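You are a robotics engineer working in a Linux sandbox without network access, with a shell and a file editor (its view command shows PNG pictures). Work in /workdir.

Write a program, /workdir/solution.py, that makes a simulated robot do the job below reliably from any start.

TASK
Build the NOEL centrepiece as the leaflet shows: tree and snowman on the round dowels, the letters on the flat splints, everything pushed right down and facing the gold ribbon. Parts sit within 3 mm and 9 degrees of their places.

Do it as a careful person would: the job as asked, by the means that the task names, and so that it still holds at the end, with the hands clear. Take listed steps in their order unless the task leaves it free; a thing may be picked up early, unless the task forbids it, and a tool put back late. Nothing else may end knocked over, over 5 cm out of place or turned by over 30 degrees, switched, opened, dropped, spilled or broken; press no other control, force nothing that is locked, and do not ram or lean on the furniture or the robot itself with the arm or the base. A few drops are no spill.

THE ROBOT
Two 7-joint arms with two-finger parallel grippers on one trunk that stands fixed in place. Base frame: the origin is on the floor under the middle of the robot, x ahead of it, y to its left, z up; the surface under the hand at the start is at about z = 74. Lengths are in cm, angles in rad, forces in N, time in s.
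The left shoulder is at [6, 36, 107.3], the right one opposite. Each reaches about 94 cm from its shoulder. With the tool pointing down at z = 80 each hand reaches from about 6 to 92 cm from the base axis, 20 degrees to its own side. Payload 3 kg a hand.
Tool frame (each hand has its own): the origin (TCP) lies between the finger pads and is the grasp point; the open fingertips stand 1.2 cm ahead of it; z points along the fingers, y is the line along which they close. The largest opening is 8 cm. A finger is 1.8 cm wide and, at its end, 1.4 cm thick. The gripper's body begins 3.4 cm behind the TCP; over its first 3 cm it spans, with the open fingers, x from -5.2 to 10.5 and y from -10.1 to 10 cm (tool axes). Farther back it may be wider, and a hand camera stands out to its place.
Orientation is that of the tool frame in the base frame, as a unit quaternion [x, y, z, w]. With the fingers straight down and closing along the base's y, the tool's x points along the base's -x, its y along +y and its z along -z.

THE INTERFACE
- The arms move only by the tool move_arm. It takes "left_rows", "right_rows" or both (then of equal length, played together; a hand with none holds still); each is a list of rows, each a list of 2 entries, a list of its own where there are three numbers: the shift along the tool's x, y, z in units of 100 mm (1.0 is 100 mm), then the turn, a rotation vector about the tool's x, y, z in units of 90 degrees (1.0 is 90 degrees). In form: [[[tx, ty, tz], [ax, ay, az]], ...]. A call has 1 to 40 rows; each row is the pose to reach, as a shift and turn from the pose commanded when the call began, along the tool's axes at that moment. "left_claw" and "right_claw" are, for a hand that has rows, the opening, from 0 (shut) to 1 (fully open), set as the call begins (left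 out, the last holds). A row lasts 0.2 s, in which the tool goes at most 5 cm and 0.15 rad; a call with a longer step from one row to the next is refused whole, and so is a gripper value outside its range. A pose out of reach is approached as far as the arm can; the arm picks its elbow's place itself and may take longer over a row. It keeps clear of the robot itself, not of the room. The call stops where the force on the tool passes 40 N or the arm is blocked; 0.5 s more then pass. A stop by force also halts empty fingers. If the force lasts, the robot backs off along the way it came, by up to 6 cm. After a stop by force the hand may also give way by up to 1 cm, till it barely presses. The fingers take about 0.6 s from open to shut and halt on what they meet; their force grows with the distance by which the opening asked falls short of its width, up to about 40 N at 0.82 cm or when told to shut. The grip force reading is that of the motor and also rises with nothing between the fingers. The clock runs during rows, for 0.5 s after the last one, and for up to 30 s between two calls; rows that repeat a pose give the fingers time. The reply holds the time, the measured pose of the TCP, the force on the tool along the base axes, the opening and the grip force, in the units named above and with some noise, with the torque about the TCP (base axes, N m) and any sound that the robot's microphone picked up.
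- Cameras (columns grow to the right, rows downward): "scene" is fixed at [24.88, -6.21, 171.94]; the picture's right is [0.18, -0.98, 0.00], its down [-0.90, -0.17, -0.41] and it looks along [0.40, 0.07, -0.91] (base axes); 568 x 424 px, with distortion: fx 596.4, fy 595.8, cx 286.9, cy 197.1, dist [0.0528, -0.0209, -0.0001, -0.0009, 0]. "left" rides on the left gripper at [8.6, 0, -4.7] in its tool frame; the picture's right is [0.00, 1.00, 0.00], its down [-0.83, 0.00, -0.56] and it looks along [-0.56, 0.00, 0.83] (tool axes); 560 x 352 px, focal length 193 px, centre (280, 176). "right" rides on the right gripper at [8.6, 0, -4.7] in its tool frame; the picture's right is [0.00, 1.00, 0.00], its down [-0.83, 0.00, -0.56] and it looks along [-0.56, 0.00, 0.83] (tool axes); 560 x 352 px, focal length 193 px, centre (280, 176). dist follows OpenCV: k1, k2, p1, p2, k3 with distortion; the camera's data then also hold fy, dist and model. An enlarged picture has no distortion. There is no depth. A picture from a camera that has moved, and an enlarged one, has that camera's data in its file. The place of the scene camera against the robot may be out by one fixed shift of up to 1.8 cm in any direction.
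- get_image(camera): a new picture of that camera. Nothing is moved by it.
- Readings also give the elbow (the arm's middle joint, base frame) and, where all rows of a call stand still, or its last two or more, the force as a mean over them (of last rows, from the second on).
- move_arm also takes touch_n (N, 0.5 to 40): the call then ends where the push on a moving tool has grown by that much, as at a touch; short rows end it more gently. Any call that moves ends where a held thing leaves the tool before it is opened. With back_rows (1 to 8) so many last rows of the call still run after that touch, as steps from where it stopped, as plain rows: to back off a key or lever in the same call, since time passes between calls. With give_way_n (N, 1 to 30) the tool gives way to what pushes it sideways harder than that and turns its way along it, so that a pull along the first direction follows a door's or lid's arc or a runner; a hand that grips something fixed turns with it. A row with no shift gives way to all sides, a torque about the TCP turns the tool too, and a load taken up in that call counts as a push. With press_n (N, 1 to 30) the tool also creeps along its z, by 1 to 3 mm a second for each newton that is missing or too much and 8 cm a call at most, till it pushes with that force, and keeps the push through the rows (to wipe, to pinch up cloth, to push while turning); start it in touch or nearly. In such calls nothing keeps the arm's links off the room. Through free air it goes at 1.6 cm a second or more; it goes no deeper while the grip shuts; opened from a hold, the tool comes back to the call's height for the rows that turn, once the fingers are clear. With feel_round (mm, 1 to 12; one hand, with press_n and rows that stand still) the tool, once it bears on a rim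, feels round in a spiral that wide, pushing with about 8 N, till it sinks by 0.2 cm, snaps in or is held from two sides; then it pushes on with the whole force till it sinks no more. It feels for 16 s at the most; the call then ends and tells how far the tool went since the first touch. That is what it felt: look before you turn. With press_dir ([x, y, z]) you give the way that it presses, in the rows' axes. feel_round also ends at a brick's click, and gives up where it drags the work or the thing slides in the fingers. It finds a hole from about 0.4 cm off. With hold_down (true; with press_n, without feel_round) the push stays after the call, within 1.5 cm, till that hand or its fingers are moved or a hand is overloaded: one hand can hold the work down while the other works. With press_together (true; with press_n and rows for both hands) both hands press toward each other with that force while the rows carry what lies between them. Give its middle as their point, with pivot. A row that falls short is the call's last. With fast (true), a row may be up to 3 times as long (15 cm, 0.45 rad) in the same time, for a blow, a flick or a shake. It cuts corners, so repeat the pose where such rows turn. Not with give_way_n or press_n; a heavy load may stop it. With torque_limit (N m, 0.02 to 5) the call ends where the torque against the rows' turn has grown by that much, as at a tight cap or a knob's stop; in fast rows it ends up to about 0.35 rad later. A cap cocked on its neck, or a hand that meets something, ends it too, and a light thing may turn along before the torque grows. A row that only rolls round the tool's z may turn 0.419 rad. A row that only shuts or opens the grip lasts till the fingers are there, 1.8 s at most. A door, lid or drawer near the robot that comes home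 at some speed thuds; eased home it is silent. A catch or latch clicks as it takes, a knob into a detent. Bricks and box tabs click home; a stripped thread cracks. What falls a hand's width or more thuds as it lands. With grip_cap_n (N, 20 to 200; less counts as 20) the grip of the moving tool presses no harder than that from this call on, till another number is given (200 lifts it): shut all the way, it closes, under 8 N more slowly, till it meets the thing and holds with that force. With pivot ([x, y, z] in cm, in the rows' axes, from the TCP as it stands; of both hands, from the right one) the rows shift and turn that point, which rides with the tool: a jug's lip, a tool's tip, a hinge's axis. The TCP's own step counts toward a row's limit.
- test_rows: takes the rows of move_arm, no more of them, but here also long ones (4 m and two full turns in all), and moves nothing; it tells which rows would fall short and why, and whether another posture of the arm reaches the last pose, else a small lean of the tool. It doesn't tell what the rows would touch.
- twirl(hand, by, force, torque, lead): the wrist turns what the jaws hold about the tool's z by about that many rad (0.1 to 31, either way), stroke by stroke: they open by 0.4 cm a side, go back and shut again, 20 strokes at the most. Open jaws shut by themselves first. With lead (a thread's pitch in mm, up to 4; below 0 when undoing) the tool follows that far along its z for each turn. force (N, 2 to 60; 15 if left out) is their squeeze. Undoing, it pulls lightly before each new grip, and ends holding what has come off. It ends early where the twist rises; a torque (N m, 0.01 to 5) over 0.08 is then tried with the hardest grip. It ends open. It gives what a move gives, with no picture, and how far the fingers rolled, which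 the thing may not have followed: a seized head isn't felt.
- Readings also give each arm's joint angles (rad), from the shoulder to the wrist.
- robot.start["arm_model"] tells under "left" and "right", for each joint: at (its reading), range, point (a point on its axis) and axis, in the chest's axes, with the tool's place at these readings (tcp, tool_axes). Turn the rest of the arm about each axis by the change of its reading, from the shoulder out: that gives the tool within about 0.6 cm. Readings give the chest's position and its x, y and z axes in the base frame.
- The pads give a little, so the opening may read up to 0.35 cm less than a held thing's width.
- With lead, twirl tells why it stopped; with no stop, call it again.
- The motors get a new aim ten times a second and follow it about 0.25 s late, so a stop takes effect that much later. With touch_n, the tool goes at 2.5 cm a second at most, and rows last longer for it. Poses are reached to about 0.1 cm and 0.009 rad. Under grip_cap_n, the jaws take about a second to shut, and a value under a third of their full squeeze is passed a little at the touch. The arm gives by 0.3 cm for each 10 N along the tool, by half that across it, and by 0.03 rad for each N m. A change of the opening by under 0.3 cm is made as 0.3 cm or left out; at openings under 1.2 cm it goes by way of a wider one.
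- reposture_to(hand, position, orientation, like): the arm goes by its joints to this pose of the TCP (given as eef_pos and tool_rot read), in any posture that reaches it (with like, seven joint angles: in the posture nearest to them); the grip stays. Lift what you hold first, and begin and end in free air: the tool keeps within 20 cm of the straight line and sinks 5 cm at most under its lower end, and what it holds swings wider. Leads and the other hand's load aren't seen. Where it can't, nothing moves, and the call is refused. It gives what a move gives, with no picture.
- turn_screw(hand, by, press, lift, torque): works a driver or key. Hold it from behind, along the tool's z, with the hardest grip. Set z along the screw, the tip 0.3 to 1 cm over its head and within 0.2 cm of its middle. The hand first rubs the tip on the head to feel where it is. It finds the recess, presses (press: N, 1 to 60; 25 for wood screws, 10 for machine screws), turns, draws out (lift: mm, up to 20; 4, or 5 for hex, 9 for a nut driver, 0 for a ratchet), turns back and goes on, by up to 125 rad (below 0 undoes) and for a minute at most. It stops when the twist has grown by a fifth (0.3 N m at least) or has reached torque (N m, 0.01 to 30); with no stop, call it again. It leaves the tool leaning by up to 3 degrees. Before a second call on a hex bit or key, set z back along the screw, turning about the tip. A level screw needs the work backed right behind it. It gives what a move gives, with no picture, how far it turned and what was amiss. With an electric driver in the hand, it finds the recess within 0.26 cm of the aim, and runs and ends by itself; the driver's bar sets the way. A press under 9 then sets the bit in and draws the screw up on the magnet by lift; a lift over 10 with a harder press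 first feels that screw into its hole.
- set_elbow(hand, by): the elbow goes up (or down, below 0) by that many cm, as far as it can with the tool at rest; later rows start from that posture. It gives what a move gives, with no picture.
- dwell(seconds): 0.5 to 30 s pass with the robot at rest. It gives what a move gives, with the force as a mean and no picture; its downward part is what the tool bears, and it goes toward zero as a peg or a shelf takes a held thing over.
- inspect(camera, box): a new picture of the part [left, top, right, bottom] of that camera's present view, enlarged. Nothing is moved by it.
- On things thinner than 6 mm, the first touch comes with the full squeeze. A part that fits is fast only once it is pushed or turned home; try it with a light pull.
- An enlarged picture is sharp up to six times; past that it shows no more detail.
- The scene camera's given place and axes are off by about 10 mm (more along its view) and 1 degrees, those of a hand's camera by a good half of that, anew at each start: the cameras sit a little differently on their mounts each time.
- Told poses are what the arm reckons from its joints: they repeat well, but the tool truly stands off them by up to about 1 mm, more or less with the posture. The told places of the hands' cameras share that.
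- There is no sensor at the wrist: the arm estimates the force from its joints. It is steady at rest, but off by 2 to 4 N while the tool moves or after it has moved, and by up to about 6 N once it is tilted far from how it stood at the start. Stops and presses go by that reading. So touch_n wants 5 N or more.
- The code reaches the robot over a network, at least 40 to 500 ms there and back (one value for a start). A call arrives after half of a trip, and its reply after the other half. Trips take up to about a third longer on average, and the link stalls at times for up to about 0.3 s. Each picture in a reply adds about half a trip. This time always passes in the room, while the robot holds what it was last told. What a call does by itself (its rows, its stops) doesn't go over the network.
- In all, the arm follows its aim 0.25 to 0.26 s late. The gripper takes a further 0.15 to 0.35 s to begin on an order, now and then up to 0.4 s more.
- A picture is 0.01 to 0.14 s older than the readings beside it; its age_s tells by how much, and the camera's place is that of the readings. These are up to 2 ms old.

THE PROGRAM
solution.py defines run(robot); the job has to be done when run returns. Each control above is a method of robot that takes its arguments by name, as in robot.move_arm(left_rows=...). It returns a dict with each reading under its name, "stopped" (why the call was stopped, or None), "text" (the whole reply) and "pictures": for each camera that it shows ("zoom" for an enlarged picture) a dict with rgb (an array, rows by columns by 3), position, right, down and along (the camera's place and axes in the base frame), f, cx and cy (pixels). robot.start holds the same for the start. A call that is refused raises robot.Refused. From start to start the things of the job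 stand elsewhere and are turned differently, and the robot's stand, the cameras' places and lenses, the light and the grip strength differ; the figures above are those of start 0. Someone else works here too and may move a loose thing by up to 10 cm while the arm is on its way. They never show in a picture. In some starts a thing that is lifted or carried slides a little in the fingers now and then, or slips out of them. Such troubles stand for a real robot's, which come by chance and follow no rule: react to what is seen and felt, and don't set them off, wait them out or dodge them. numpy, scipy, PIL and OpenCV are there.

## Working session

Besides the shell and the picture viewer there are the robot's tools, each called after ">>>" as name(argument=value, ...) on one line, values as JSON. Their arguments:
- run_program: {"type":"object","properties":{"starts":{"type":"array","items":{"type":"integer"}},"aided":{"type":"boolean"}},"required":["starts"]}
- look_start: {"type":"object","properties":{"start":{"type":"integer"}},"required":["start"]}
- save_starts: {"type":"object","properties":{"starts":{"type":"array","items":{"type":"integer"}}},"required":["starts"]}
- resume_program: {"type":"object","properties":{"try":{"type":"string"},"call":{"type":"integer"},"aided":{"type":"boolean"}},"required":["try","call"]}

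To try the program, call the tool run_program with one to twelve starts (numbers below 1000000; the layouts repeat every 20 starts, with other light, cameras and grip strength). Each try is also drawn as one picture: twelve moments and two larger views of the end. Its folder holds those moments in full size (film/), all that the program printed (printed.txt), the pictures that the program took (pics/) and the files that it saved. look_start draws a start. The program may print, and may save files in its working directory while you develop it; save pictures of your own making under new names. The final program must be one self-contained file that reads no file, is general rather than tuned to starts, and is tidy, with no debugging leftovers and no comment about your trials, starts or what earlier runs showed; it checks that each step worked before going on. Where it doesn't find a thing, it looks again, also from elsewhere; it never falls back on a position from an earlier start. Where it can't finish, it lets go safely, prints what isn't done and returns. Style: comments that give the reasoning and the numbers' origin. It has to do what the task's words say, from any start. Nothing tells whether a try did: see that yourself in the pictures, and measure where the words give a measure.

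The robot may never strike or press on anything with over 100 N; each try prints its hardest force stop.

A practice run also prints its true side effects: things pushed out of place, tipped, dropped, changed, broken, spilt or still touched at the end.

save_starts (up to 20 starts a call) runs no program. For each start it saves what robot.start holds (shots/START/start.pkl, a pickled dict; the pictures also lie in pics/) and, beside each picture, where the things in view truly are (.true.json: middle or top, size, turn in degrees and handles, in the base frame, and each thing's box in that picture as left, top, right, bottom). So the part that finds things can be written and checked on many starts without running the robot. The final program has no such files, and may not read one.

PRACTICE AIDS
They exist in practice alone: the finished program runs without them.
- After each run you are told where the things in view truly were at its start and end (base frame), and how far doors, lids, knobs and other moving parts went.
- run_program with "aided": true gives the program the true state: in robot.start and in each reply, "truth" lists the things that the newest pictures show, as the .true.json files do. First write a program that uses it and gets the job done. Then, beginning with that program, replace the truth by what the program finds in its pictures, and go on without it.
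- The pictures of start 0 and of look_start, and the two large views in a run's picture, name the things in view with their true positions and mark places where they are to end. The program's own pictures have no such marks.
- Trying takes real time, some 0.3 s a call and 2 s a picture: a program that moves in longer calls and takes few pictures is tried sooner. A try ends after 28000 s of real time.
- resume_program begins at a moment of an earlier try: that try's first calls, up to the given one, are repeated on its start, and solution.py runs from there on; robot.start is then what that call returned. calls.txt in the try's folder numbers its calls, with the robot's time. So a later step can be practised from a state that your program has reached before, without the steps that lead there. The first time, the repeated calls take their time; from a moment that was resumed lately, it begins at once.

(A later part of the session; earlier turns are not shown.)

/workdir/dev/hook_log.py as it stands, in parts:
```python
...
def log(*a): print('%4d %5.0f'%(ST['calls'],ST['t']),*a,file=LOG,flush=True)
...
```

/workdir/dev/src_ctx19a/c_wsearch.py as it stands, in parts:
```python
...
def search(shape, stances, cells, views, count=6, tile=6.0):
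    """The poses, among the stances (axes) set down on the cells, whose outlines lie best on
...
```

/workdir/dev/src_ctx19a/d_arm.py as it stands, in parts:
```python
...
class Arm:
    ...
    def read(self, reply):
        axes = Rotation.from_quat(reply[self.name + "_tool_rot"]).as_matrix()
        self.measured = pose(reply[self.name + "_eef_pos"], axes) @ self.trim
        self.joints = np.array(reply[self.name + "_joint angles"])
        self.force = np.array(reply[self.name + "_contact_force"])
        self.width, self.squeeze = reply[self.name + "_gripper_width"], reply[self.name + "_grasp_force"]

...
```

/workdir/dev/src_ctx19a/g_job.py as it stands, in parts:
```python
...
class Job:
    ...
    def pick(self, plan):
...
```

View /workdir/runs/066_start159/film.png

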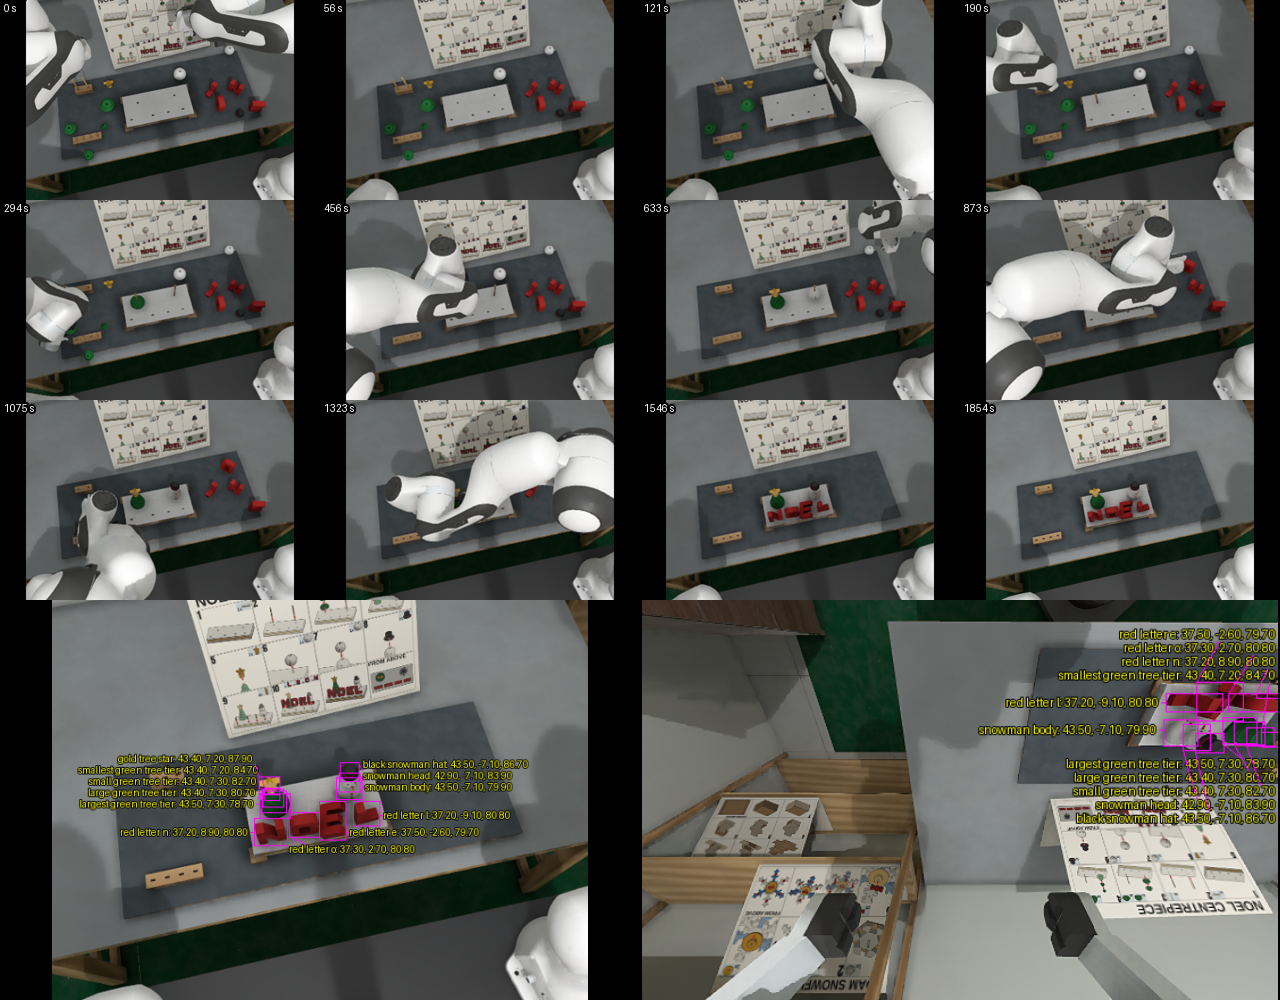

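```bash
cd /workdir; python3 - <<'E'
import glob,re
tot={}
for f in sorted(glob.glob('runs/0[56][0-9]_start*/log.txt')):
    n=int(f[5:8])
    if n<57 or n in (59,61): continue
    L=open(f).read().split('\n'); pick=None
    for i,l in enumerate(L):
        m=re.search(r'PICK (the .*?) (left|right) cost \S+ w (\S+)',l)
        if m: pick=(m.group(1),m.group(3))
        m=re.search(r'sink (\S+) (True|False) foot (.*)',l)
        if m and pick and pick[0] in('the N','the L','the O','the E'):
            k=(pick,m.group(1)[:3],m.group(2)); tot[k]=tot.get(k,0)+1
            if m.group(2)=='False' and m.group(1)!='0.55':
                nxt=[x for x in L[i+1:i+8] if 'sight' in x][:1]
                print(f[5:17],pick,L[i-2][11:60],'|',L[i-1][11:50],'|',l[11:],'|',nxt and nxt[0][11:70])
for k in sorted(tot): print(k,tot[k])
E
grep -l "is not in its place" runs/0[56]*/printed.txt | xargs grep -c "is not in its place"
```

```text
060_start113 ('the E', '2.0')    sink 0.55 True foot [0.08 0.03 0.13] |    hand w 1.99 N 4.0 rel [-0.28  0.02   |    sink 1.1 False foot [-0.01  0.29 -0.04] |    sight [ 0.16  0.08 -0.04] [236] sc 0.83 seen 10 d [-0.01
063_start131 ('the E', '2.0')    sink 0.55 True foot [-0.26  0.05  0.08] |    hand w 1.88 N 1.5 rel [-0.08  0.1  - |    sink 1.1 False foot [-0.36 -0.01  0.09] |    sight [-0.16  0.09  0.04] [188] sc 0.83 seen 11 d [-0.05
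066_start156 ('the L', '1.6')    sink 0.55 True foot [ 0.   -0.04  0.15] |    hand w 1.47 N 2.8 rel [-0.16  0.12 - |    sink 1.1 False foot [ 0.01 -0.01  0.71] |    sight MISHAP [166] sc 0.00 seen 11 d [ 0.03  0.08 -0.  ]
066_start156 ('the L', '1.6')    sink 0.55 True foot [ 0.02 -0.05  0.26] |    hand w 1.47 N 2.7 rel [-0.45  0.12 - |    sink 1.1 False foot [ 0.02 -0.05  0.76] |    sight MISHAP [217] sc 0.00 seen 9 d [0.03 0.06 0.  ] r [
(('the E', '2.0'), '0.5', 'False') 1
(('the E', '2.0'), '0.5', 'True') 60
(('the E', '2.0'), '1.1', 'False') 2
(('the E', '2.0'), '1.1', 'True') 58
(('the L', '1.6'), '0.5', 'False') 4
(('the L', '1.6'), '0.5', 'True') 60
(('the L', '1.6'), '1.1', 'False') 2
(('the L', '1.6'), '1.1', 'True') 58
(('the N', '2.0'), '0.5', 'True') 58
(('the N', '2.0'), '1.1', 'True') 58
(('the O', '2.0'), '0.5', 'False') 1
(('the O', '2.0'), '0.5', 'True') 58
(('the O', '2.0'), '1.1', 'True') 58
runs/051_start75/printed.txt:1
runs/055_start91/printed.txt:1
runs/055_start93/printed.txt:1
runs/055_start96/printed.txt:1
runs/066_start156/printed.txt:2
runs/066_start159/printed.txt:1
```

```bash
cd /workdir; awk '/BUILD 15/{f=1} f' runs/066_start156/log.txt | cut -c1-200 | sed -n 120,215p | grep -v "STOP\|refit"
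```

```text
1556  1963    hand w 1.43 N 2.3 rel [-0.24  0.16 -0.54] [0.1 0.1 0. ] [210] sc 0.98 seen 23 n 1 z 87.90 F [ 2.3 -1.2 -0.3]
1565  1969    sight [0.07 0.09 0.04] [211] sc 0.95 seen 8 d [ 0.03  0.01 -0.01] r [-0.  -0.1 -0. ] n1
1568  1971    hand w 1.43 N 1.5 rel [-0.21  0.16 -0.46] [0.2 0.3 0. ] [212] sc 0.98 seen 23 n 1 z 87.50 F [ 0.4 -1.5 -0.2]
1570  1973    hand w 1.45 N 1.8 rel [-0.19  0.14 -0.47] [ 0.1  0.2 -0. ] [213] sc 0.97 seen 23 n 1 z 85.06 F [ 0.9 -1.5  0.7]
1574  1979    hand w 1.45 N 2.3 rel [-0.24  0.12 -0.54] [0.4 0.4 0.8] [214] sc 0.94 seen 23 n 3 z 83.37 F [ 0.4 -1.   1.5]
1574  1979    sink 0.55 True foot [ 0.02 -0.05  0.26]
1577  1982    hand w 1.47 N 2.7 rel [-0.45  0.12 -1.06] [ 0.1  0.1 -0. ] [215] sc 0.97 seen 23 n 3 z 82.62 F [ 0.6 -0.6  1.7]
1577  1982    sink 1.1 False foot [ 0.02 -0.05  0.76]
1579  1984    hand w 1.47 N 3.3 rel [-0.48  0.11 -1.05] [0.1 0.3 0.1] [216] sc 0.97 seen 22 n 1 z 87.64 F [ 1.3 -1.4  0.1]
1588  1991    sight MISHAP [217] sc 0.00 seen 9 d [0.03 0.06 0.  ] r [ 0. -0.  0.] n1
1588  1991   MISHAP sight the L's splint is not in its place
1588  1991   MISHAP insert the L's splint is not in its place
1588  1991   MISHAP step the L's splint is not in its place
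1592  1996 PUT AWAY
1598  2001    hand w 1.43 N 1.7 rel [-0.44  0.16 -1.01] [ 0.1  0.1 -0.1] [218] sc 0.99 seen 23 n 1 z 80.69 F [ 1.7 -0.3 -0.8]
1600  2005    let go w 1.45 2.7 F [2.2 1.  1.8] foot [0.05 0.02 0.05]
1608  2019    untwist right [-0.14 -0.63 -0.27  2.26 -0.16  1.5  -0.35]
1634  2042 find: missing [] found [("the L's splint", [47.2, -19.3, 75.9], 59)] cpu 21
1646  2085   study the L's splint (array([ 47.2, -19.3,  75.9]), 'up', array([0.01, 0.85, 0.53]), 'yaw 179') [220] sc 0.94 seen 32 d [-0.01  0.02  0.05] r [0.4 2.2 1.3] n1
1646  2085 DRAG the L's splint [ 47.16 -19.32  75.9 ]
1653  2112    dragged to [ 42.87 -24.44  79.04] F [-0.3 -1.5 -0.9]
1681  2140 find: missing [] found [("the L's splint", [47.0, -19.5, 75.0], 90)] cpu 2
1693  2164   study the L's splint (array([ 47. , -19.4,  75. ]), 'up', array([-0.28, -0.96,  0.  ]), 'yaw 75') [223] sc 0.84 seen 33 d [-0.01  0.07  0.01] r [ 5.7 19.5 -0.1] n1
1693  2164 DRAG the L's splint [ 47.   -19.39  75.02]
1700  2187    dragged to [ 49.15 -24.32  79.13] F [ 1.3 -0.1 -1.2]
1726  2210 find: missing [] found [("the L's splint", [48.6, -23.0, 75.1], 90)] cpu 3
1740  2236   study the L's splint (array([ 48.6, -22.9,  75. ]), 'up', array([-0.28, -0.96,  0.  ]), 'yaw -108') [226] sc 0.89 seen 39 d [-0.02  0.03 -0.04] r [ -5.1 -17.1  -0. ] n1
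1741  2236 PICK the L's splint right cost 0.33 w 0.8 open 2.2 at [-1.   0.   0.4] from [ 48.6 -22.9  75. ] yaw 74 to [ 49.  -21.4  75. ] yaw 74 lean [0. 1.] rise 0.00 q [ 0.88  0.14 -0.5   2.57  0.15 
1752  2256    close 0.00 True 0.66 41.9
1753  2256    hand w 0.66 N 41.9 rel [ 0.05  0.03 -0.2 ] [-0.  -0.4  0.2] [229] sc 0.99 seen 6 n 1 z 76.21 F [-0.3  0.8 -0.1]
1756  2260    hand w 0.66 N 42.0 rel [ 0.06  0.02 -0.17] [-0.   1.1  0.2] [230] sc 0.98 seen 6 n 1 z 79.17 F [ 0.5 -0.3 -1.2]
1759  2264    hand w 0.66 N 41.9 rel [ 0.04  0.03 -0.2 ] [-0.  -0.4  0.1] [231] sc 0.96 seen 7 n 1 z 105.97 F [-0.2 -0.8 -0.7]
1763  2270    hand w 0.66 N 42.2 rel [ 0.04  0.02 -0.2 ] [-0.  -0.4  0.1] [232] sc 0.98 seen 6 n 1 z 104.89 F [ 0.3 -3.1  3.2]
1764  2270 PRESENT the L's splint left cost 1.61 w 0.8 open 2.0 at [0. 0. 3.] from [ 48.6 -23.   75. ] yaw -0 to [ 47.1 -14.1  75.5] yaw -0 lean [ -0. -24.] rise 0.48 giver z [ 0.    0.91 -0.42] taker
1769  2283    close 0.00 True 0.7 42.0
1772  2287    withdraw right [(0.7, 41.9, array([-0.7,  0.1, -2.1])), (1.36, 0.1, array([ 0.1, -2.3,  2.4]))]
1777  2297    untwist right [-0.12 -0.63 -0.28  2.27 -0.17  1.49 -0.34]
1780  2305    untwist left [-0.41 -0.19  0.59  2.28  0.12  1.02  0.12]
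1781  2305    hand w 0.7 N 41.3 rel [ 0.06 -0.01  0.09] [-0.1 -0.2  0.1] [233] sc 0.95 seen 6 n 1 z 106.05 F [ 0.7 -0.1 -1.6]
1790  2313    sight [0.17 0.02 0.  ] 
1793  2315    hand w 0.7 N 42.0 rel [ 0.07 -0.    0.09] [-0.1 -0.  -0. ] [234] sc 0.95 seen 6 n 1 z 84.91 F [ 0.2  1.8 -2. ]
1795  2318    hand w 0.7 N 41.9 rel [ 0.06 -0.    0.09] [-0.1 -0.1  0.1] [235] sc 0.95 seen 6 n 1 z 82.20 F [-0.4 -0.2 -1. ]
1799  2323    hand w 0.7 N 42.2 rel [ 0. -0.  0.] [0. 0. 0.] [236] sc 0.93 seen 4 n 1 z 80.61 F [-2.1  2.4  3.4]
1799  2323    sink 0.55 True foot [-0.05 -0.06  0.25]
1802  2327    hand w 0.7 N 42.3 rel [ 0. -0.  0.] [0. 0. 0.] [237] sc 0.66 seen 1 n 1 z 79.36 F [-1.6  1.9 -0.5]
1802  2327    sink 1.0 True foot [-0.07 -0.03  0.17]
1802  2327    let go w 0.7 42.3 F [-1.6  1.9 -0.5] foot [-0.07 -0.03  0.55]
1819  2351   examine the L's splint (array([ 0.2 , -0.03,  0.04]), 'yaw 179.9 tilt 0.4') [238] sc 0.93 seen 10
1835  2378   study the L (array([ 54.6, -39.3,  77.9]), 'up', array([ 0., -0.,  1.]), 'yaw -45') [239] sc 0.96 seen 128 d [-0.07 -0.15 -0.02] r [ 0.  -0.1  0.1] n5
1838  2390    untwist right [-0.12 -0.64 -0.29  2.26 -0.17  1.5  -0.34]
1839  2390 PICK the L right cost 1.81 w 1.6 open 3.0 at [0.  1.4 5.2] from [ 54.6 -39.3  77.9] yaw -45 to [ 47.1 -14.1  77.6] yaw -0 lean [ -0. -12.] rise 0.00 q [-0.12 -0.64 -0.29  2.26 -0.17  1.5  -
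1855  2411    close 1.45 True 1.47 2.0
1856  2411    hand w 1.47 N 2.0 rel [-0.03  0.12 -0.01] [-0.1  0.  -0.2] [242] sc 0.98 seen 24 n 1 z 80.35 F [ 1.7 -0.1 -0.4]
1859  2414    hand w 1.47 N 1.7 rel [-0.05  0.13  0.  ] [-0.   0.2 -0.1] [243] sc 0.98 seen 23 n 1 z 83.33 F [ 0.5  0.3 -2.2]
1868  2422    sight [0.06 0.08 0.04] [244] sc 0.88 seen 11 d [-0.12  0.11  0.01] r [ 0.1 -0.1 -0.2] n1
1871  2424    hand w 1.47 N 1.7 rel [0.01 0.12 0.14] [ 0.1 -0.1  0.1] [245] sc 0.97 seen 24 n 1 z 88.23 F [-0.2 -1.5 -0.3]
1873  2426    hand w 1.47 N 1.8 rel [0.   0.12 0.15] [0. 0. 0.] [246] sc 0.96 seen 24 n 1 z 85.60 F [-1.  -2.6 -1.4]
1877  2432    hand w 1.45 N 1.1 rel [-0.14  0.15 -0.33] [0.3 1.2 0. ] [247] sc 0.97 seen 23 n 3 z 83.90 F [ 0.9 -0.7  1.1]
1877  2432    sink 0.55 False foot [-0.05  0.11  0.53]
1879  2434    hand w 1.47 N 2.1 rel [-0.15  0.12 -0.32] [0.1 1.4 0. ] [248] sc 0.97 seen 23 n 1 z 88.25 F [ 1.3  0.3 -1.1]
1888  2440    sight [0.07 0.1  0.05] [249] sc 0.88 seen 11 d [-0.    0.01  0.  ] r [-0.1  0.1 -0. ] n1
1891  2442    hand w 1.47 N 1.4 rel [-0.15  0.13 -0.24] [0.1 1.4 0.1] [250] sc 0.98 seen 23 n 1 z 87.82 F [ 0.7 -1.4  0.1]
1893  2445    hand w 1.47 N 1.9 rel [-0.14  0.12 -0.25] [0.1 1.4 0.2] [251] sc 0.97 seen 23 n 1 z 85.23 F [ 0.3 -1.3 -0.4]
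1897  2450    hand w 1.47 N 1.2 rel [-0.14  0.13 -0.27] [ 0.2  1.5 -0. ] [252] sc 0.98 seen 23 n 3 z 83.44 F [-1.6 -0.1 -0.4]
1897  2450    sink 0.55 True foot [-0.05 -0.    0.01]
1900  2453    hand w 1.47 N 1.8 rel [-0.2   0.13 -0.53] [ 0.1  1.5 -0.1] [253] sc 0.97 seen 23 n 3 z 82.74 F [-0.1 -0.2 -0.6]
1900  2453    sink 1.1 True foot [-0.05  0.06  0.27]
1900  2453    let go w 1.47 1.8 F [-0.1 -0.2 -0.6] foot [-0.05  0.06  0.17]
1915  2468   examine the L (array([ 0.06,  0.04, -0.01]), 'yaw 0.0 tilt 0.2') [254] sc 0.95 seen 67
1915  2468 == BUILD 16 the O
1916  2468 PICK the O right cost 1.05 w 2.0 open 3.4 at [ 0.  -0.8  5.6] from [ 63.7 -34.1  77.9] yaw 45 to [47.1 -2.5 77.6] yaw 90 lean [12. -0.] rise 0.00 q [ 0.   -0.02  0.44  2.64  0.02  0.51  0.4
1932  2490    close 1.85 True 1.98 7.1
1933  2490    hand w 1.98 N 7.1 rel [0.05 0.02 0.03] [0.1 0.  0.2] [257] sc 0.99 seen 15 n 1 z 80.77 F [ 0.5 -1.1 -0.4]
1936  2493    hand w 1.98 N 7.0 rel [0.04 0.02 0.05] [ 0.  -0.2  0.2] [258] sc 0.99 seen 15 n 1 z 83.74 F [ 0.2 -1.9 -0.3]
1945  2502    sight [0.02 0.07 0.05] [259] sc 0.85 seen 11 d [-0.13  0.16  0.04] r [-0.1 -0.2  0.7] n1
1948  2504    hand w 1.98 N 7.2 rel [0.06 0.02 0.05] [ 0.  -0.2  0.4] [260] sc 0.99 seen 15 n 1 z 96.13 F [ 1.5 -1.2  0.1]
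1950  2509    hand w 1.98 N 6.9 rel [0.05 0.02 0.06] [ 0.  -0.3  0.2] [261] sc 0.99 seen 15 n 1 z 86.03 F [ 0.4 -0.9  1.1]
1954  2514    hand w 1.98 N 6.6 rel [0.03 0.03 0.09] [ 0.  -0.2  0. ] [262] sc 0.98 seen 15 n 3 z 84.26 F [-0.3 -1.7 -0.7]
1954  2514    sink 0.55 True foot [ 0.03 -0.03  0.02]
1957  2518    hand w 1.98 N 7.3 rel [0.05 0.03 0.05] [ 0.  -0.2  0.1] [263] sc 0.99 seen 15 n 3 z 83.62 F [-0.8 -0.2 -0.3]
1957  2518    sink 1.1 True foot [ 0.05 -0.07  0.12]
1957  2518    let go w 1.98 7.3 F [-0.8 -0.2 -0.3] foot [ 0.05 -0.07  0.02]
1972  2535   examine the O (array([ 0.07,  0.03, -0.02]), 'yaw -0.2 tilt 0.2') [264] sc 0.97 seen 87
1972  2535 == BUILD 17 the E
```

```bash
cd /workdir; grep -n "the star" runs/066_start155/log.txt | cut -c1-200; awk '/BUILD 6/{f=1} /BUILD 7/{f=0} f' runs/066_start155/log.txt | cut -c1-200; python3 - <<'E'
import glob,re
for f in sorted(glob.glob('runs/06[0-9]_start*/log.txt')):
    L=[re.search(r"yaw (\S+) tilt",l).group(1) for l in open(f) if 'examine the star' in l and 'yaw' in l]
    print(f[5:17],L,end=' | ')
E
ls runs/066_start155
```

```text
101: 468   629 == BUILD 6 the star
102: 469   629 PICK the star left cost 0.85 w 1.0 open 2.4 at [0.  0.  3.2] from [59.2 11.9 77.1] yaw -90 to [48.4  2.2 85.7] yaw -90 lean [ 0. -0.] rise 0.00 q [ 1.2   0.22 -0.44  2.21  0.13  0.74  0
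103: 473   636    refit the star True [58] sc 0.89 seen 20 d [ 0.06 -0.03 -0.  ] r [-0.3 -0.1  0.2] n1
104: 476   641    refit the star True [59] sc 0.82 seen 18 d [-0.    0.   -0.02] r [-0.4 -0.   0.1] n1
114: 517   688   examine the star (array([ 0.02,  0.04, -0.05]), 'yaw -0.1 tilt 0.2') [66] sc 0.83 seen 70
229:1013  1356   examine the star (array([0.03, 0.11, 0.08]), 'yaw 1.7 tilt 0.1') [135] sc 0.85 seen 69
387:1779  2438   examine the star (array([-0.13,  0.2 ,  0.06]), 'yaw -6.4 tilt 0.1') [226] sc 0.82 seen 71
 468   629 == BUILD 6 the star
 469   629 PICK the star left cost 0.85 w 1.0 open 2.4 at [0.  0.  3.2] from [59.2 11.9 77.1] yaw -90 to [48.4  2.2 85.7] yaw -90 lean [ 0. -0.] rise 0.00 q [ 1.2   0.22 -0.44  2.21  0.13  0.74  0.67]
 473   636    refit the star True [58] sc 0.89 seen 20 d [ 0.06 -0.03 -0.  ] r [-0.3 -0.1  0.2] n1
 476   641    refit the star True [59] sc 0.82 seen 18 d [-0.    0.   -0.02] r [-0.4 -0.   0.1] n1
 479   646    close 0.00 True 0.97 20.4
 480   646    hand w 0.97 N 20.4 rel [ 0.03 -0.    0.09] [-0.2 -0.3  0.3] [60] sc 0.83 seen 14 n 1 z 78.45 F [-0.6  0.2  0.6]
 483   650    hand w 0.97 N 20.4 rel [0.03 0.   0.09] [-0.2 -0.4  0.3] [61] sc 0.84 seen 14 n 1 z 81.43 F [-0.2 -1.1 -1.4]
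 492   658    sight [ 0.03 -0.17 -0.07] [62] sc 0.91 seen 6 d [-0.02 -0.21 -0.02] r [-0.3 -0.  -0.1] n1
 495   660    hand w 0.97 N 20.3 rel [0.02 0.01 0.1 ] [-0.  -0.2  0.1] [63] sc 0.80 seen 14 n 1 z 94.04 F [-1.  -1.2 -0.5]
 497   662    hand w 0.97 N 20.3 rel [0.02 0.01 0.1 ] [-0.1 -0.3  0.1] [64] sc 0.82 seen 14 n 1 z 91.26 F [-1.8  0.5  1.7]
 501   668    hand w 0.97 N 20.2 rel [0.03 0.01 0.09] [-0.1 -0.2  0.1] [65] sc 0.75 seen 14 n 3 z 89.48 F [-1.6 -1.5  1.6]
 501   668    sink 0.55 True foot [-0.05  0.04  0.01]
 502   670    let go w 0.97 19.9 F [-1.3 -1.9  1.8] foot [ 0.01  0.03 -0.04]
 517   688   examine the star (array([ 0.02,  0.04, -0.05]), 'yaw -0.1 tilt 0.2') [66] sc 0.83 seen 70
060_start113 ['-0.3', '-0.4', '-1.4'] | 060_start114 ['0.2', '1.6', '1.9'] | 060_start115 ['-179.7', '-179.5', '-179.6'] | 060_start116 ['179.9', '179.7', '179.6'] | 060_start117 ['0.1'] | 060_start118 ['179.4', '177.9', '178.1'] | 060_start119 ['-0.2'] | 060_start120 ['-0.4', '-2.3', '-2.5'] | 061_start100 [] | 061_start103 [] | 061_start105 [] | 061_start111 [] | 061_start112 [] | 061_start117 [] | 061_start119 [] | 061_start94/ [] | 062_start121 ['-0.3', '0.9', '0.9'] | 062_start122 ['179.9', '-179.0'] | 062_start123 ['179.5', '-179.2', '-179.1'] | 062_start124 ['179.6', '-179.9', '-179.3'] | 062_start125 ['0.0', '-0.2', '-0.1'] | 062_start126 ['0.2', '0.3', '0.5'] | 062_start127 ['0.3', '0.2', '0.4'] | 062_start128 ['0.2', '-0.5', '-0.7'] | 063_start129 ['-0.2', '-0.6', '-1.2'] | 063_start130 ['-0.5', '-0.9', '-0.8'] | 063_start131 ['0.0', '0.0', '-0.1'] | 063_start132 ['180.0', '-179.9', '-179.7'] | 063_start133 ['-179.9', '-179.0', '-178.9'] | 063_start134 ['1.1', '0.2', '0.6'] | 063_start135 ['-0.3', '0.5', '0.7'] | 063_start136 ['-179.9', '179.4', '178.7'] | 064_start137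 ['0.2', '0.5', '0.7'] | 064_start138 ['-179.8', '179.8', '179.5'] | 064_start139 [] | 064_start140 ['-179.9', '180.0', '180.0'] | 064_start141 ['179.5', '179.6', '179.5'] | 064_start142 ['-179.8', '-179.9', '-179.9'] | 064_start143 ['179.6', '179.3', '179.2'] | 064_start144 ['0.4', '0.3', '0.4'] | 065_start145 ['179.6', '179.6', '179.9'] | 065_start146 ['-0.0', '0.5', '0.5'] | 065_start147 ['-179.6', '-179.7', '-179.6'] | 065_start148 ['0.4', '0.1', '0.2'] | 065_start149 ['180.0', '-179.9', '-179.6'] | 065_start150 ['179.8', '179.7', '179.8'] | 065_start151 ['0.1', '0.8', '0.8'] | 065_start152 ['179.9', '-179.7', '-179.5'] | 066_start153 ['0.3', '-0.7', '-1.7'] | 066_start154 ['0.2', '0.3', '0.4'] | 066_start155 ['-0.1', '1.7', '-6.4'] | 066_start156 ['-0.0', '-0.2', '1.0'] | 066_start157 ['0.8', '2.7', '2.8'] | 066_start158 ['-179.5', '179.0', '179.2'] | 066_start159 ['-179.9', '-180.0'] | 066_start160 ['-179.2', '-179.4', '-179.4'] | calls.txt
film
film.png
log.txt
ov
pics
printed.txt
solution.py
state_00.pkl
state_01.pkl
state_02.pkl
state_03.pkl
state_04.pkl
state_05.pkl
state_06.pkl
state_07.pkl
state_08.pkl
state_09.pkl
state_10.pkl
state_11.pkl
state_12.pkl
state_13.pkl
state_14.pkl
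state_15.pkl
state_16.pkl
state_17.pkl
```

```bash
cd /workdir/dev; cat stat_drop.py; for n in 057 058 060 062 063 064 065 066; do python3 stat_drop.py $n; done | cut -c1-170
```

```text
import sys,re,glob,numpy as np
n_tries=0;picks=0
for f in sorted(glob.glob('/workdir/runs/*/log.txt')):
    n=int(f.split('/')[-2][:3])
    if n<int(sys.argv[1]): continue
    L=open(f).read().split('\n'); 
    try: out=open(f.replace('log.txt','printed.txt')).read()
    except Exception: continue
    if not any('BUILD 0 ' in l for l in L): continue
    n_tries+=1; picks+=sum('PICK' in l for l in L)
    for i,l in enumerate(L):
        if 'MISHAP step' in l and ('left the tool' in l or 'not in the hand' in l):
            p=[x for x in L[:i] if 'PICK' in x][-1]; st=[x for x in L[max(0,i-8):i] if 'left the tool [' in x]
            fd=[x for x in L[i:i+12] if 'find:' in x or 'PUT AWAY' in x]
            print(f.split('/')[-2],re.search(r'PICK (.*?) (left|right)',p)[1],'w',re.search(r' w (\S+)',p)[1],re.search(r'tool \[.*?\] (\[.*?\])',st[-1])[1] if st else '', '->',re.sub(r'.*found|cpu.*','',fd[0])[:60] if fd else '','BUILT' if 'is built' in out else 'FAIL')
print(n_tries,picks)
057_start102 the N w 2.0 [45.79, -16.37, 95.29] ->  []  FAIL
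057_start103 the L w 1.6  ->  [('the L', [62.8, -18.7, 77.9], 0)]  BUILT
057_start97 the L w 1.6  -> 1219  1335 PUT AWAY BUILT
058_start105 the E w 2.0 [41.14, -2.18, 95.08] ->  [('the E', [39.1, -2.6, 80.9], 21)]  BUILT
058_start107 the O w 2.0 [53.75, -28.99, 88.31] ->  [('the O', [53.7, -28.9, 77.8], 0)]  BUILT
058_start109 the body w 5.0  ->  [('the body', [49.8, -21.0, 79.9], 0)]  BUILT
058_start112 the O w 2.0 [42.69, -8.34, 91.3] ->  [('the O', [42.7, -10.9, 77.9], 0)]  BUILT
060_start117 the head w 3.9  ->  [('the head', [60.0, -9.2, 76.5], 88)]  FAIL
060_start119 the snowman's dowel w 0.6 [48.53, -1.16, 90.36] ->  [("the snowman's dowel", [49.1, -0.6, 75.1], 90)]  FAIL
060_start119 the head w 3.9 [53.88, 0.01, 104.84] ->  [('the head', [54.2, 1.5, 76.9], 114)]  FAIL
060_start119 the head w 3.9 [54.97, 0.99, 80.38] ->  [('the head', [55.4, 1.0, 77.0], 65)]  FAIL
060_start119 the head w 3.9 [53.72, 1.68, 105.47] ->  [('the head', [53.0, 3.3, 76.5], 179)]  FAIL
060_start119 the head w 3.9 [49.14, 29.03, 110.34] ->  []  FAIL
062_start121 the N w 2.0 [44.05, -26.47, 96.71] ->  [('the N', [46.0, -26.6, 77.9], 0)]  BUILT
062_start121 the L w 1.6  ->  [('the L', [46.0, -14.4, 77.9], 0)]  BUILT
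062_start122 the star w 1.0 [52.25, -2.8, 94.0] ->  [('the star', [56.0, -2.4, 75.5], 96)]  FAIL
062_start122 the N w 2.0  ->  []  FAIL
062_start125 the O w 2.0 [37.23, 1.83, 93.22] ->  [('the O', [35.7, 1.6, 81.0], 33)]  BUILT
062_start128 the head w 3.9 [53.3, -6.16, 92.47] ->  675   838 PUT AWAY BUILT
064_start137 the N w 2.0  ->  [('the N', [46.9, -33.2, 77.9], 0)]  BUILT
064_start139 the snowman's dowel w 0.6  ->  [("the snowman's dowel", [51.3, -4.0, 75.2], 90)]  FAIL
064_start142 the N's splint w 0.3 [39.32, 16.75, 80.94] ->  [("the N's splint", [39.3, 16.6, 76.4], 2)]  BUILT
064_start143 the largest tier w 5.6 [63.37, 12.18, 92.08] ->  [('the largest tier', [58.9, 12.5, 78.5], 179)]  BUILT
065_start147 the L w 1.6 [45.97, -28.05, 80.28] ->  [('the L', [45.8, -26.6, 77.9], 0)]  BUILT
065_start147 the E w 2.0 [35.05, -18.74, 91.24] ->  [('the E', [33.2, -24.2, 77.1], 90)]  BUILT
065_start148 the E w 2.0 [46.24, -7.33, 91.23] ->  [('the E', [53.2, -11.6, 76.5], 100)]  BUILT
065_start151 the N w 2.0 [48.16, -18.59, 95.55] ->  [('the N', [49.9, -15.0, 77.5], 59)]  BUILT
065_start152 the body w 5.0 [60.76, -6.45, 90.81] ->  [('the body', [60.8, -6.4, 77.1], 0)]  BUILT
066_start155 the N w 2.0 [49.29, -30.48, 92.18] ->  [('the N', [52.6, -35.1, 75.9], 90)]  BUILT
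066_start155 the N w 5.1 [53.97, 0.12, 104.91] ->  [('the N', [54.7, 19.1, 77.0], 66)]  BUILT
066_start155 the N w 5.1 [54.16, 0.05, 105.02] ->  [('the N', [62.4, -6.9, 77.4], 90)]  BUILT
066_start156 the E w 2.0 [44.39, -28.57, 87.32] ->  [('the E', [43.0, -26.3, 75.8], 90)]  BUILT
64 1278
058_start105 the E w 2.0 [41.14, -2.18, 95.08] ->  [('the E', [39.1, -2.6, 80.9], 21)]  BUILT
058_start107 the O w 2.0 [53.75, -28.99, 88.31] ->  [('the O', [53.7, -28.9, 77.8], 0)]  BUILT
058_start109 the body w 5.0  ->  [('the body', [49.8, -21.0, 79.9], 0)]  BUILT
058_start112 the O w 2.0 [42.69, -8.34, 91.3] ->  [('the O', [42.7, -10.9, 77.9], 0)]  BUILT
060_start117 the head w 3.9  ->  [('the head', [60.0, -9.2, 76.5], 88)]  FAIL
060_start119 the snowman's dowel w 0.6 [48.53, -1.16, 90.36] ->  [("the snowman's dowel", [49.1, -0.6, 75.1], 90)]  FAIL
060_start119 the head w 3.9 [53.88, 0.01, 104.84] ->  [('the head', [54.2, 1.5, 76.9], 114)]  FAIL
060_start119 the head w 3.9 [54.97, 0.99, 80.38] ->  [('the head', [55.4, 1.0, 77.0], 65)]  FAIL
060_start119 the head w 3.9 [53.72, 1.68, 105.47] ->  [('the head', [53.0, 3.3, 76.5], 179)]  FAIL
060_start119 the head w 3.9 [49.14, 29.03, 110.34] ->  []  FAIL
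062_start121 the N w 2.0 [44.05, -26.47, 96.71] ->  [('the N', [46.0, -26.6, 77.9], 0)]  BUILT
062_start121 the L w 1.6  ->  [('the L', [46.0, -14.4, 77.9], 0)]  BUILT
062_start122 the star w 1.0 [52.25, -2.8, 94.0] ->  [('the star', [56.0, -2.4, 75.5], 96)]  FAIL
062_start122 the N w 2.0  ->  []  FAIL
062_start125 the O w 2.0 [37.23, 1.83, 93.22] ->  [('the O', [35.7, 1.6, 81.0], 33)]  BUILT
062_start128 the head w 3.9 [53.3, -6.16, 92.47] ->  675   838 PUT AWAY BUILT
064_start137 the N w 2.0  ->  [('the N', [46.9, -33.2, 77.9], 0)]  BUILT
064_start139 the snowman's dowel w 0.6  ->  [("the snowman's dowel", [51.3, -4.0, 75.2], 90)]  FAIL
064_start142 the N's splint w 0.3 [39.32, 16.75, 80.94] ->  [("the N's splint", [39.3, 16.6, 76.4], 2)]  BUILT
064_start143 the largest tier w 5.6 [63.37, 12.18, 92.08] ->  [('the largest tier', [58.9, 12.5, 78.5], 179)]  BUILT
065_start147 the L w 1.6 [45.97, -28.05, 80.28] ->  [('the L', [45.8, -26.6, 77.9], 0)]  BUILT
065_start147 the E w 2.0 [35.05, -18.74, 91.24] ->  [('the E', [33.2, -24.2, 77.1], 90)]  BUILT
065_start148 the E w 2.0 [46.24, -7.33, 91.23] ->  [('the E', [53.2, -11.6, 76.5], 100)]  BUILT
065_start151 the N w 2.0 [48.16, -18.59, 95.55] ->  [('the N', [49.9, -15.0, 77.5], 59)]  BUILT
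065_start152 the body w 5.0 [60.76, -6.45, 90.81] ->  [('the body', [60.8, -6.4, 77.1], 0)]  BUILT
066_start155 the N w 2.0 [49.29, -30.48, 92.18] ->  [('the N', [52.6, -35.1, 75.9], 90)]  BUILT
066_start155 the N w 5.1 [53.97, 0.12, 104.91] ->  [('the N', [54.7, 19.1, 77.0], 66)]  BUILT
066_start155 the N w 5.1 [54.16, 0.05, 105.02] ->  [('the N', [62.4, -6.9, 77.4], 90)]  BUILT
066_start156 the E w 2.0 [44.39, -28.57, 87.32] ->  [('the E', [43.0, -26.3, 75.8], 90)]  BUILT
56 1118
060_start117 the head w 3.9  ->  [('the head', [60.0, -9.2, 76.5], 88)]  FAIL
060_start119 the snowman's dowel w 0.6 [48.53, -1.16, 90.36] ->  [("the snowman's dowel", [49.1, -0.6, 75.1], 90)]  FAIL
060_start119 the head w 3.9 [53.88, 0.01, 104.84] ->  [('the head', [54.2, 1.5, 76.9], 114)]  FAIL
060_start119 the head w 3.9 [54.97, 0.99, 80.38] ->  [('the head', [55.4, 1.0, 77.0], 65)]  FAIL
060_start119 the head w 3.9 [53.72, 1.68, 105.47] ->  [('the head', [53.0, 3.3, 76.5], 179)]  FAIL
060_start119 the head w 3.9 [49.14, 29.03, 110.34] ->  []  FAIL
062_start121 the N w 2.0 [44.05, -26.47, 96.71] ->  [('the N', [46.0, -26.6, 77.9], 0)]  BUILT
062_start121 the L w 1.6  ->  [('the L', [46.0, -14.4, 77.9], 0)]  BUILT
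062_start122 the star w 1.0 [52.25, -2.8, 94.0] ->  [('the star', [56.0, -2.4, 75.5], 96)]  FAIL
062_start122 the N w 2.0  ->  []  FAIL
062_start125 the O w 2.0 [37.23, 1.83, 93.22] ->  [('the O', [35.7, 1.6, 81.0], 33)]  BUILT
062_start128 the head w 3.9 [53.3, -6.16, 92.47] ->  675   838 PUT AWAY BUILT
064_start137 the N w 2.0  ->  [('the N', [46.9, -33.2, 77.9], 0)]  BUILT
064_start139 the snowman's dowel w 0.6  ->  [("the snowman's dowel", [51.3, -4.0, 75.2], 90)]  FAIL
064_start142 the N's splint w 0.3 [39.32, 16.75, 80.94] ->  [("the N's splint", [39.3, 16.6, 76.4], 2)]  BUILT
064_start143 the largest tier w 5.6 [63.37, 12.18, 92.08] ->  [('the largest tier', [58.9, 12.5, 78.5], 179)]  BUILT
065_start147 the L w 1.6 [45.97, -28.05, 80.28] ->  [('the L', [45.8, -26.6, 77.9], 0)]  BUILT
065_start147 the E w 2.0 [35.05, -18.74, 91.24] ->  [('the E', [33.2, -24.2, 77.1], 90)]  BUILT
065_start148 the E w 2.0 [46.24, -7.33, 91.23] ->  [('the E', [53.2, -11.6, 76.5], 100)]  BUILT
065_start151 the N w 2.0 [48.16, -18.59, 95.55] ->  [('the N', [49.9, -15.0, 77.5], 59)]  BUILT
065_start152 the body w 5.0 [60.76, -6.45, 90.81] ->  [('the body', [60.8, -6.4, 77.1], 0)]  BUILT
066_start155 the N w 2.0 [49.29, -30.48, 92.18] ->  [('the N', [52.6, -35.1, 75.9], 90)]  BUILT
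066_start155 the N w 5.1 [53.97, 0.12, 104.91] ->  [('the N', [54.7, 19.1, 77.0], 66)]  BUILT
066_start155 the N w 5.1 [54.16, 0.05, 105.02] ->  [('the N', [62.4, -6.9, 77.4], 90)]  BUILT
066_start156 the E w 2.0 [44.39, -28.57, 87.32] ->  [('the E', [43.0, -26.3, 75.8], 90)]  BUILT
48 971
062_start121 the N w 2.0 [44.05, -26.47, 96.71] ->  [('the N', [46.0, -26.6, 77.9], 0)]  BUILT
062_start121 the L w 1.6  ->  [('the L', [46.0, -14.4, 77.9], 0)]  BUILT
062_start122 the star w 1.0 [52.25, -2.8, 94.0] ->  [('the star', [56.0, -2.4, 75.5], 96)]  FAIL
062_start122 the N w 2.0  ->  []  FAIL
062_start125 the O w 2.0 [37.23, 1.83, 93.22] ->  [('the O', [35.7, 1.6, 81.0], 33)]  BUILT
062_start128 the head w 3.9 [53.3, -6.16, 92.47] ->  675   838 PUT AWAY BUILT
064_start137 the N w 2.0  ->  [('the N', [46.9, -33.2, 77.9], 0)]  BUILT
064_start139 the snowman's dowel w 0.6  ->  [("the snowman's dowel", [51.3, -4.0, 75.2], 90)]  FAIL
064_start142 the N's splint w 0.3 [39.32, 16.75, 80.94] ->  [("the N's splint", [39.3, 16.6, 76.4], 2)]  BUILT
064_start143 the largest tier w 5.6 [63.37, 12.18, 92.08] ->  [('the largest tier', [58.9, 12.5, 78.5], 179)]  BUILT
065_start147 the L w 1.6 [45.97, -28.05, 80.28] ->  [('the L', [45.8, -26.6, 77.9], 0)]  BUILT
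065_start147 the E w 2.0 [35.05, -18.74, 91.24] ->  [('the E', [33.2, -24.2, 77.1], 90)]  BUILT
065_start148 the E w 2.0 [46.24, -7.33, 91.23] ->  [('the E', [53.2, -11.6, 76.5], 100)]  BUILT
065_start151 the N w 2.0 [48.16, -18.59, 95.55] ->  [('the N', [49.9, -15.0, 77.5], 59)]  BUILT
065_start152 the body w 5.0 [60.76, -6.45, 90.81] ->  [('the body', [60.8, -6.4, 77.1], 0)]  BUILT
066_start155 the N w 2.0 [49.29, -30.48, 92.18] ->  [('the N', [52.6, -35.1, 75.9], 90)]  BUILT
066_start155 the N w 5.1 [53.97, 0.12, 104.91] ->  [('the N', [54.7, 19.1, 77.0], 66)]  BUILT
066_start155 the N w 5.1 [54.16, 0.05, 105.02] ->  [('the N', [62.4, -6.9, 77.4], 90)]  BUILT
066_start156 the E w 2.0 [44.39, -28.57, 87.32] ->  [('the E', [43.0, -26.3, 75.8], 90)]  BUILT
40 812
064_start137 the N w 2.0  ->  [('the N', [46.9, -33.2, 77.9], 0)]  BUILT
064_start139 the snowman's dowel w 0.6  ->  [("the snowman's dowel", [51.3, -4.0, 75.2], 90)]  FAIL
064_start142 the N's splint w 0.3 [39.32, 16.75, 80.94] ->  [("the N's splint", [39.3, 16.6, 76.4], 2)]  BUILT
064_start143 the largest tier w 5.6 [63.37, 12.18, 92.08] ->  [('the largest tier', [58.9, 12.5, 78.5], 179)]  BUILT
065_start147 the L w 1.6 [45.97, -28.05, 80.28] ->  [('the L', [45.8, -26.6, 77.9], 0)]  BUILT
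065_start147 the E w 2.0 [35.05, -18.74, 91.24] ->  [('the E', [33.2, -24.2, 77.1], 90)]  BUILT
065_start148 the E w 2.0 [46.24, -7.33, 91.23] ->  [('the E', [53.2, -11.6, 76.5], 100)]  BUILT
065_start151 the N w 2.0 [48.16, -18.59, 95.55] ->  [('the N', [49.9, -15.0, 77.5], 59)]  BUILT
065_start152 the body w 5.0 [60.76, -6.45, 90.81] ->  [('the body', [60.8, -6.4, 77.1], 0)]  BUILT
066_start155 the N w 2.0 [49.29, -30.48, 92.18] ->  [('the N', [52.6, -35.1, 75.9], 90)]  BUILT
066_start155 the N w 5.1 [53.97, 0.12, 104.91] ->  [('the N', [54.7, 19.1, 77.0], 66)]  BUILT
066_start155 the N w 5.1 [54.16, 0.05, 105.02] ->  [('the N', [62.4, -6.9, 77.4], 90)]  BUILT
066_start156 the E w 2.0 [44.39, -28.57, 87.32] ->  [('the E', [43.0, -26.3, 75.8], 90)]  BUILT
32 648
064_start137 the N w 2.0  ->  [('the N', [46.9, -33.2, 77.9], 0)]  BUILT
064_start139 the snowman's dowel w 0.6  ->  [("the snowman's dowel", [51.3, -4.0, 75.2], 90)]  FAIL
064_start142 the N's splint w 0.3 [39.32, 16.75, 80.94] ->  [("the N's splint", [39.3, 16.6, 76.4], 2)]  BUILT
064_start143 the largest tier w 5.6 [63.37, 12.18, 92.08] ->  [('the largest tier', [58.9, 12.5, 78.5], 179)]  BUILT
065_start147 the L w 1.6 [45.97, -28.05, 80.28] ->  [('the L', [45.8, -26.6, 77.9], 0)]  BUILT
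065_start147 the E w 2.0 [35.05, -18.74, 91.24] ->  [('the E', [33.2, -24.2, 77.1], 90)]  BUILT
065_start148 the E w 2.0 [46.24, -7.33, 91.23] ->  [('the E', [53.2, -11.6, 76.5], 100)]  BUILT
065_start151 the N w 2.0 [48.16, -18.59, 95.55] ->  [('the N', [49.9, -15.0, 77.5], 59)]  BUILT
065_start152 the body w 5.0 [60.76, -6.45, 90.81] ->  [('the body', [60.8, -6.4, 77.1], 0)]  BUILT
066_start155 the N w 2.0 [49.29, -30.48, 92.18] ->  [('the N', [52.6, -35.1, 75.9], 90)]  BUILT
066_start155 the N w 5.1 [53.97, 0.12, 104.91] ->  [('the N', [54.7, 19.1, 77.0], 66)]  BUILT
066_start155 the N w 5.1 [54.16, 0.05, 105.02] ->  [('the N', [62.4, -6.9, 77.4], 90)]  BUILT
066_start156 the E w 2.0 [44.39, -28.57, 87.32] ->  [('the E', [43.0, -26.3, 75.8], 90)]  BUILT
24 492
065_start147 the L w 1.6 [45.97, -28.05, 80.28] ->  [('the L', [45.8, -26.6, 77.9], 0)]  BUILT
065_start147 the E w 2.0 [35.05, -18.74, 91.24] ->  [('the E', [33.2, -24.2, 77.1], 90)]  BUILT
065_start148 the E w 2.0 [46.24, -7.33, 91.23] ->  [('the E', [53.2, -11.6, 76.5], 100)]  BUILT
065_start151 the N w 2.0 [48.16, -18.59, 95.55] ->  [('the N', [49.9, -15.0, 77.5], 59)]  BUILT
065_start152 the body w 5.0 [60.76, -6.45, 90.81] ->  [('the body', [60.8, -6.4, 77.1], 0)]  BUILT
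066_start155 the N w 2.0 [49.29, -30.48, 92.18] ->  [('the N', [52.6, -35.1, 75.9], 90)]  BUILT
066_start155 the N w 5.1 [53.97, 0.12, 104.91] ->  [('the N', [54.7, 19.1, 77.0], 66)]  BUILT
066_start155 the N w 5.1 [54.16, 0.05, 105.02] ->  [('the N', [62.4, -6.9, 77.4], 90)]  BUILT
066_start156 the E w 2.0 [44.39, -28.57, 87.32] ->  [('the E', [43.0, -26.3, 75.8], 90)]  BUILT
16 334
066_start155 the N w 2.0 [49.29, -30.48, 92.18] ->  [('the N', [52.6, -35.1, 75.9], 90)]  BUILT
066_start155 the N w 5.1 [53.97, 0.12, 104.91] ->  [('the N', [54.7, 19.1, 77.0], 66)]  BUILT
066_start155 the N w 5.1 [54.16, 0.05, 105.02] ->  [('the N', [62.4, -6.9, 77.4], 90)]  BUILT
066_start156 the E w 2.0 [44.39, -28.57, 87.32] ->  [('the E', [43.0, -26.3, 75.8], 90)]  BUILT
8 170
```

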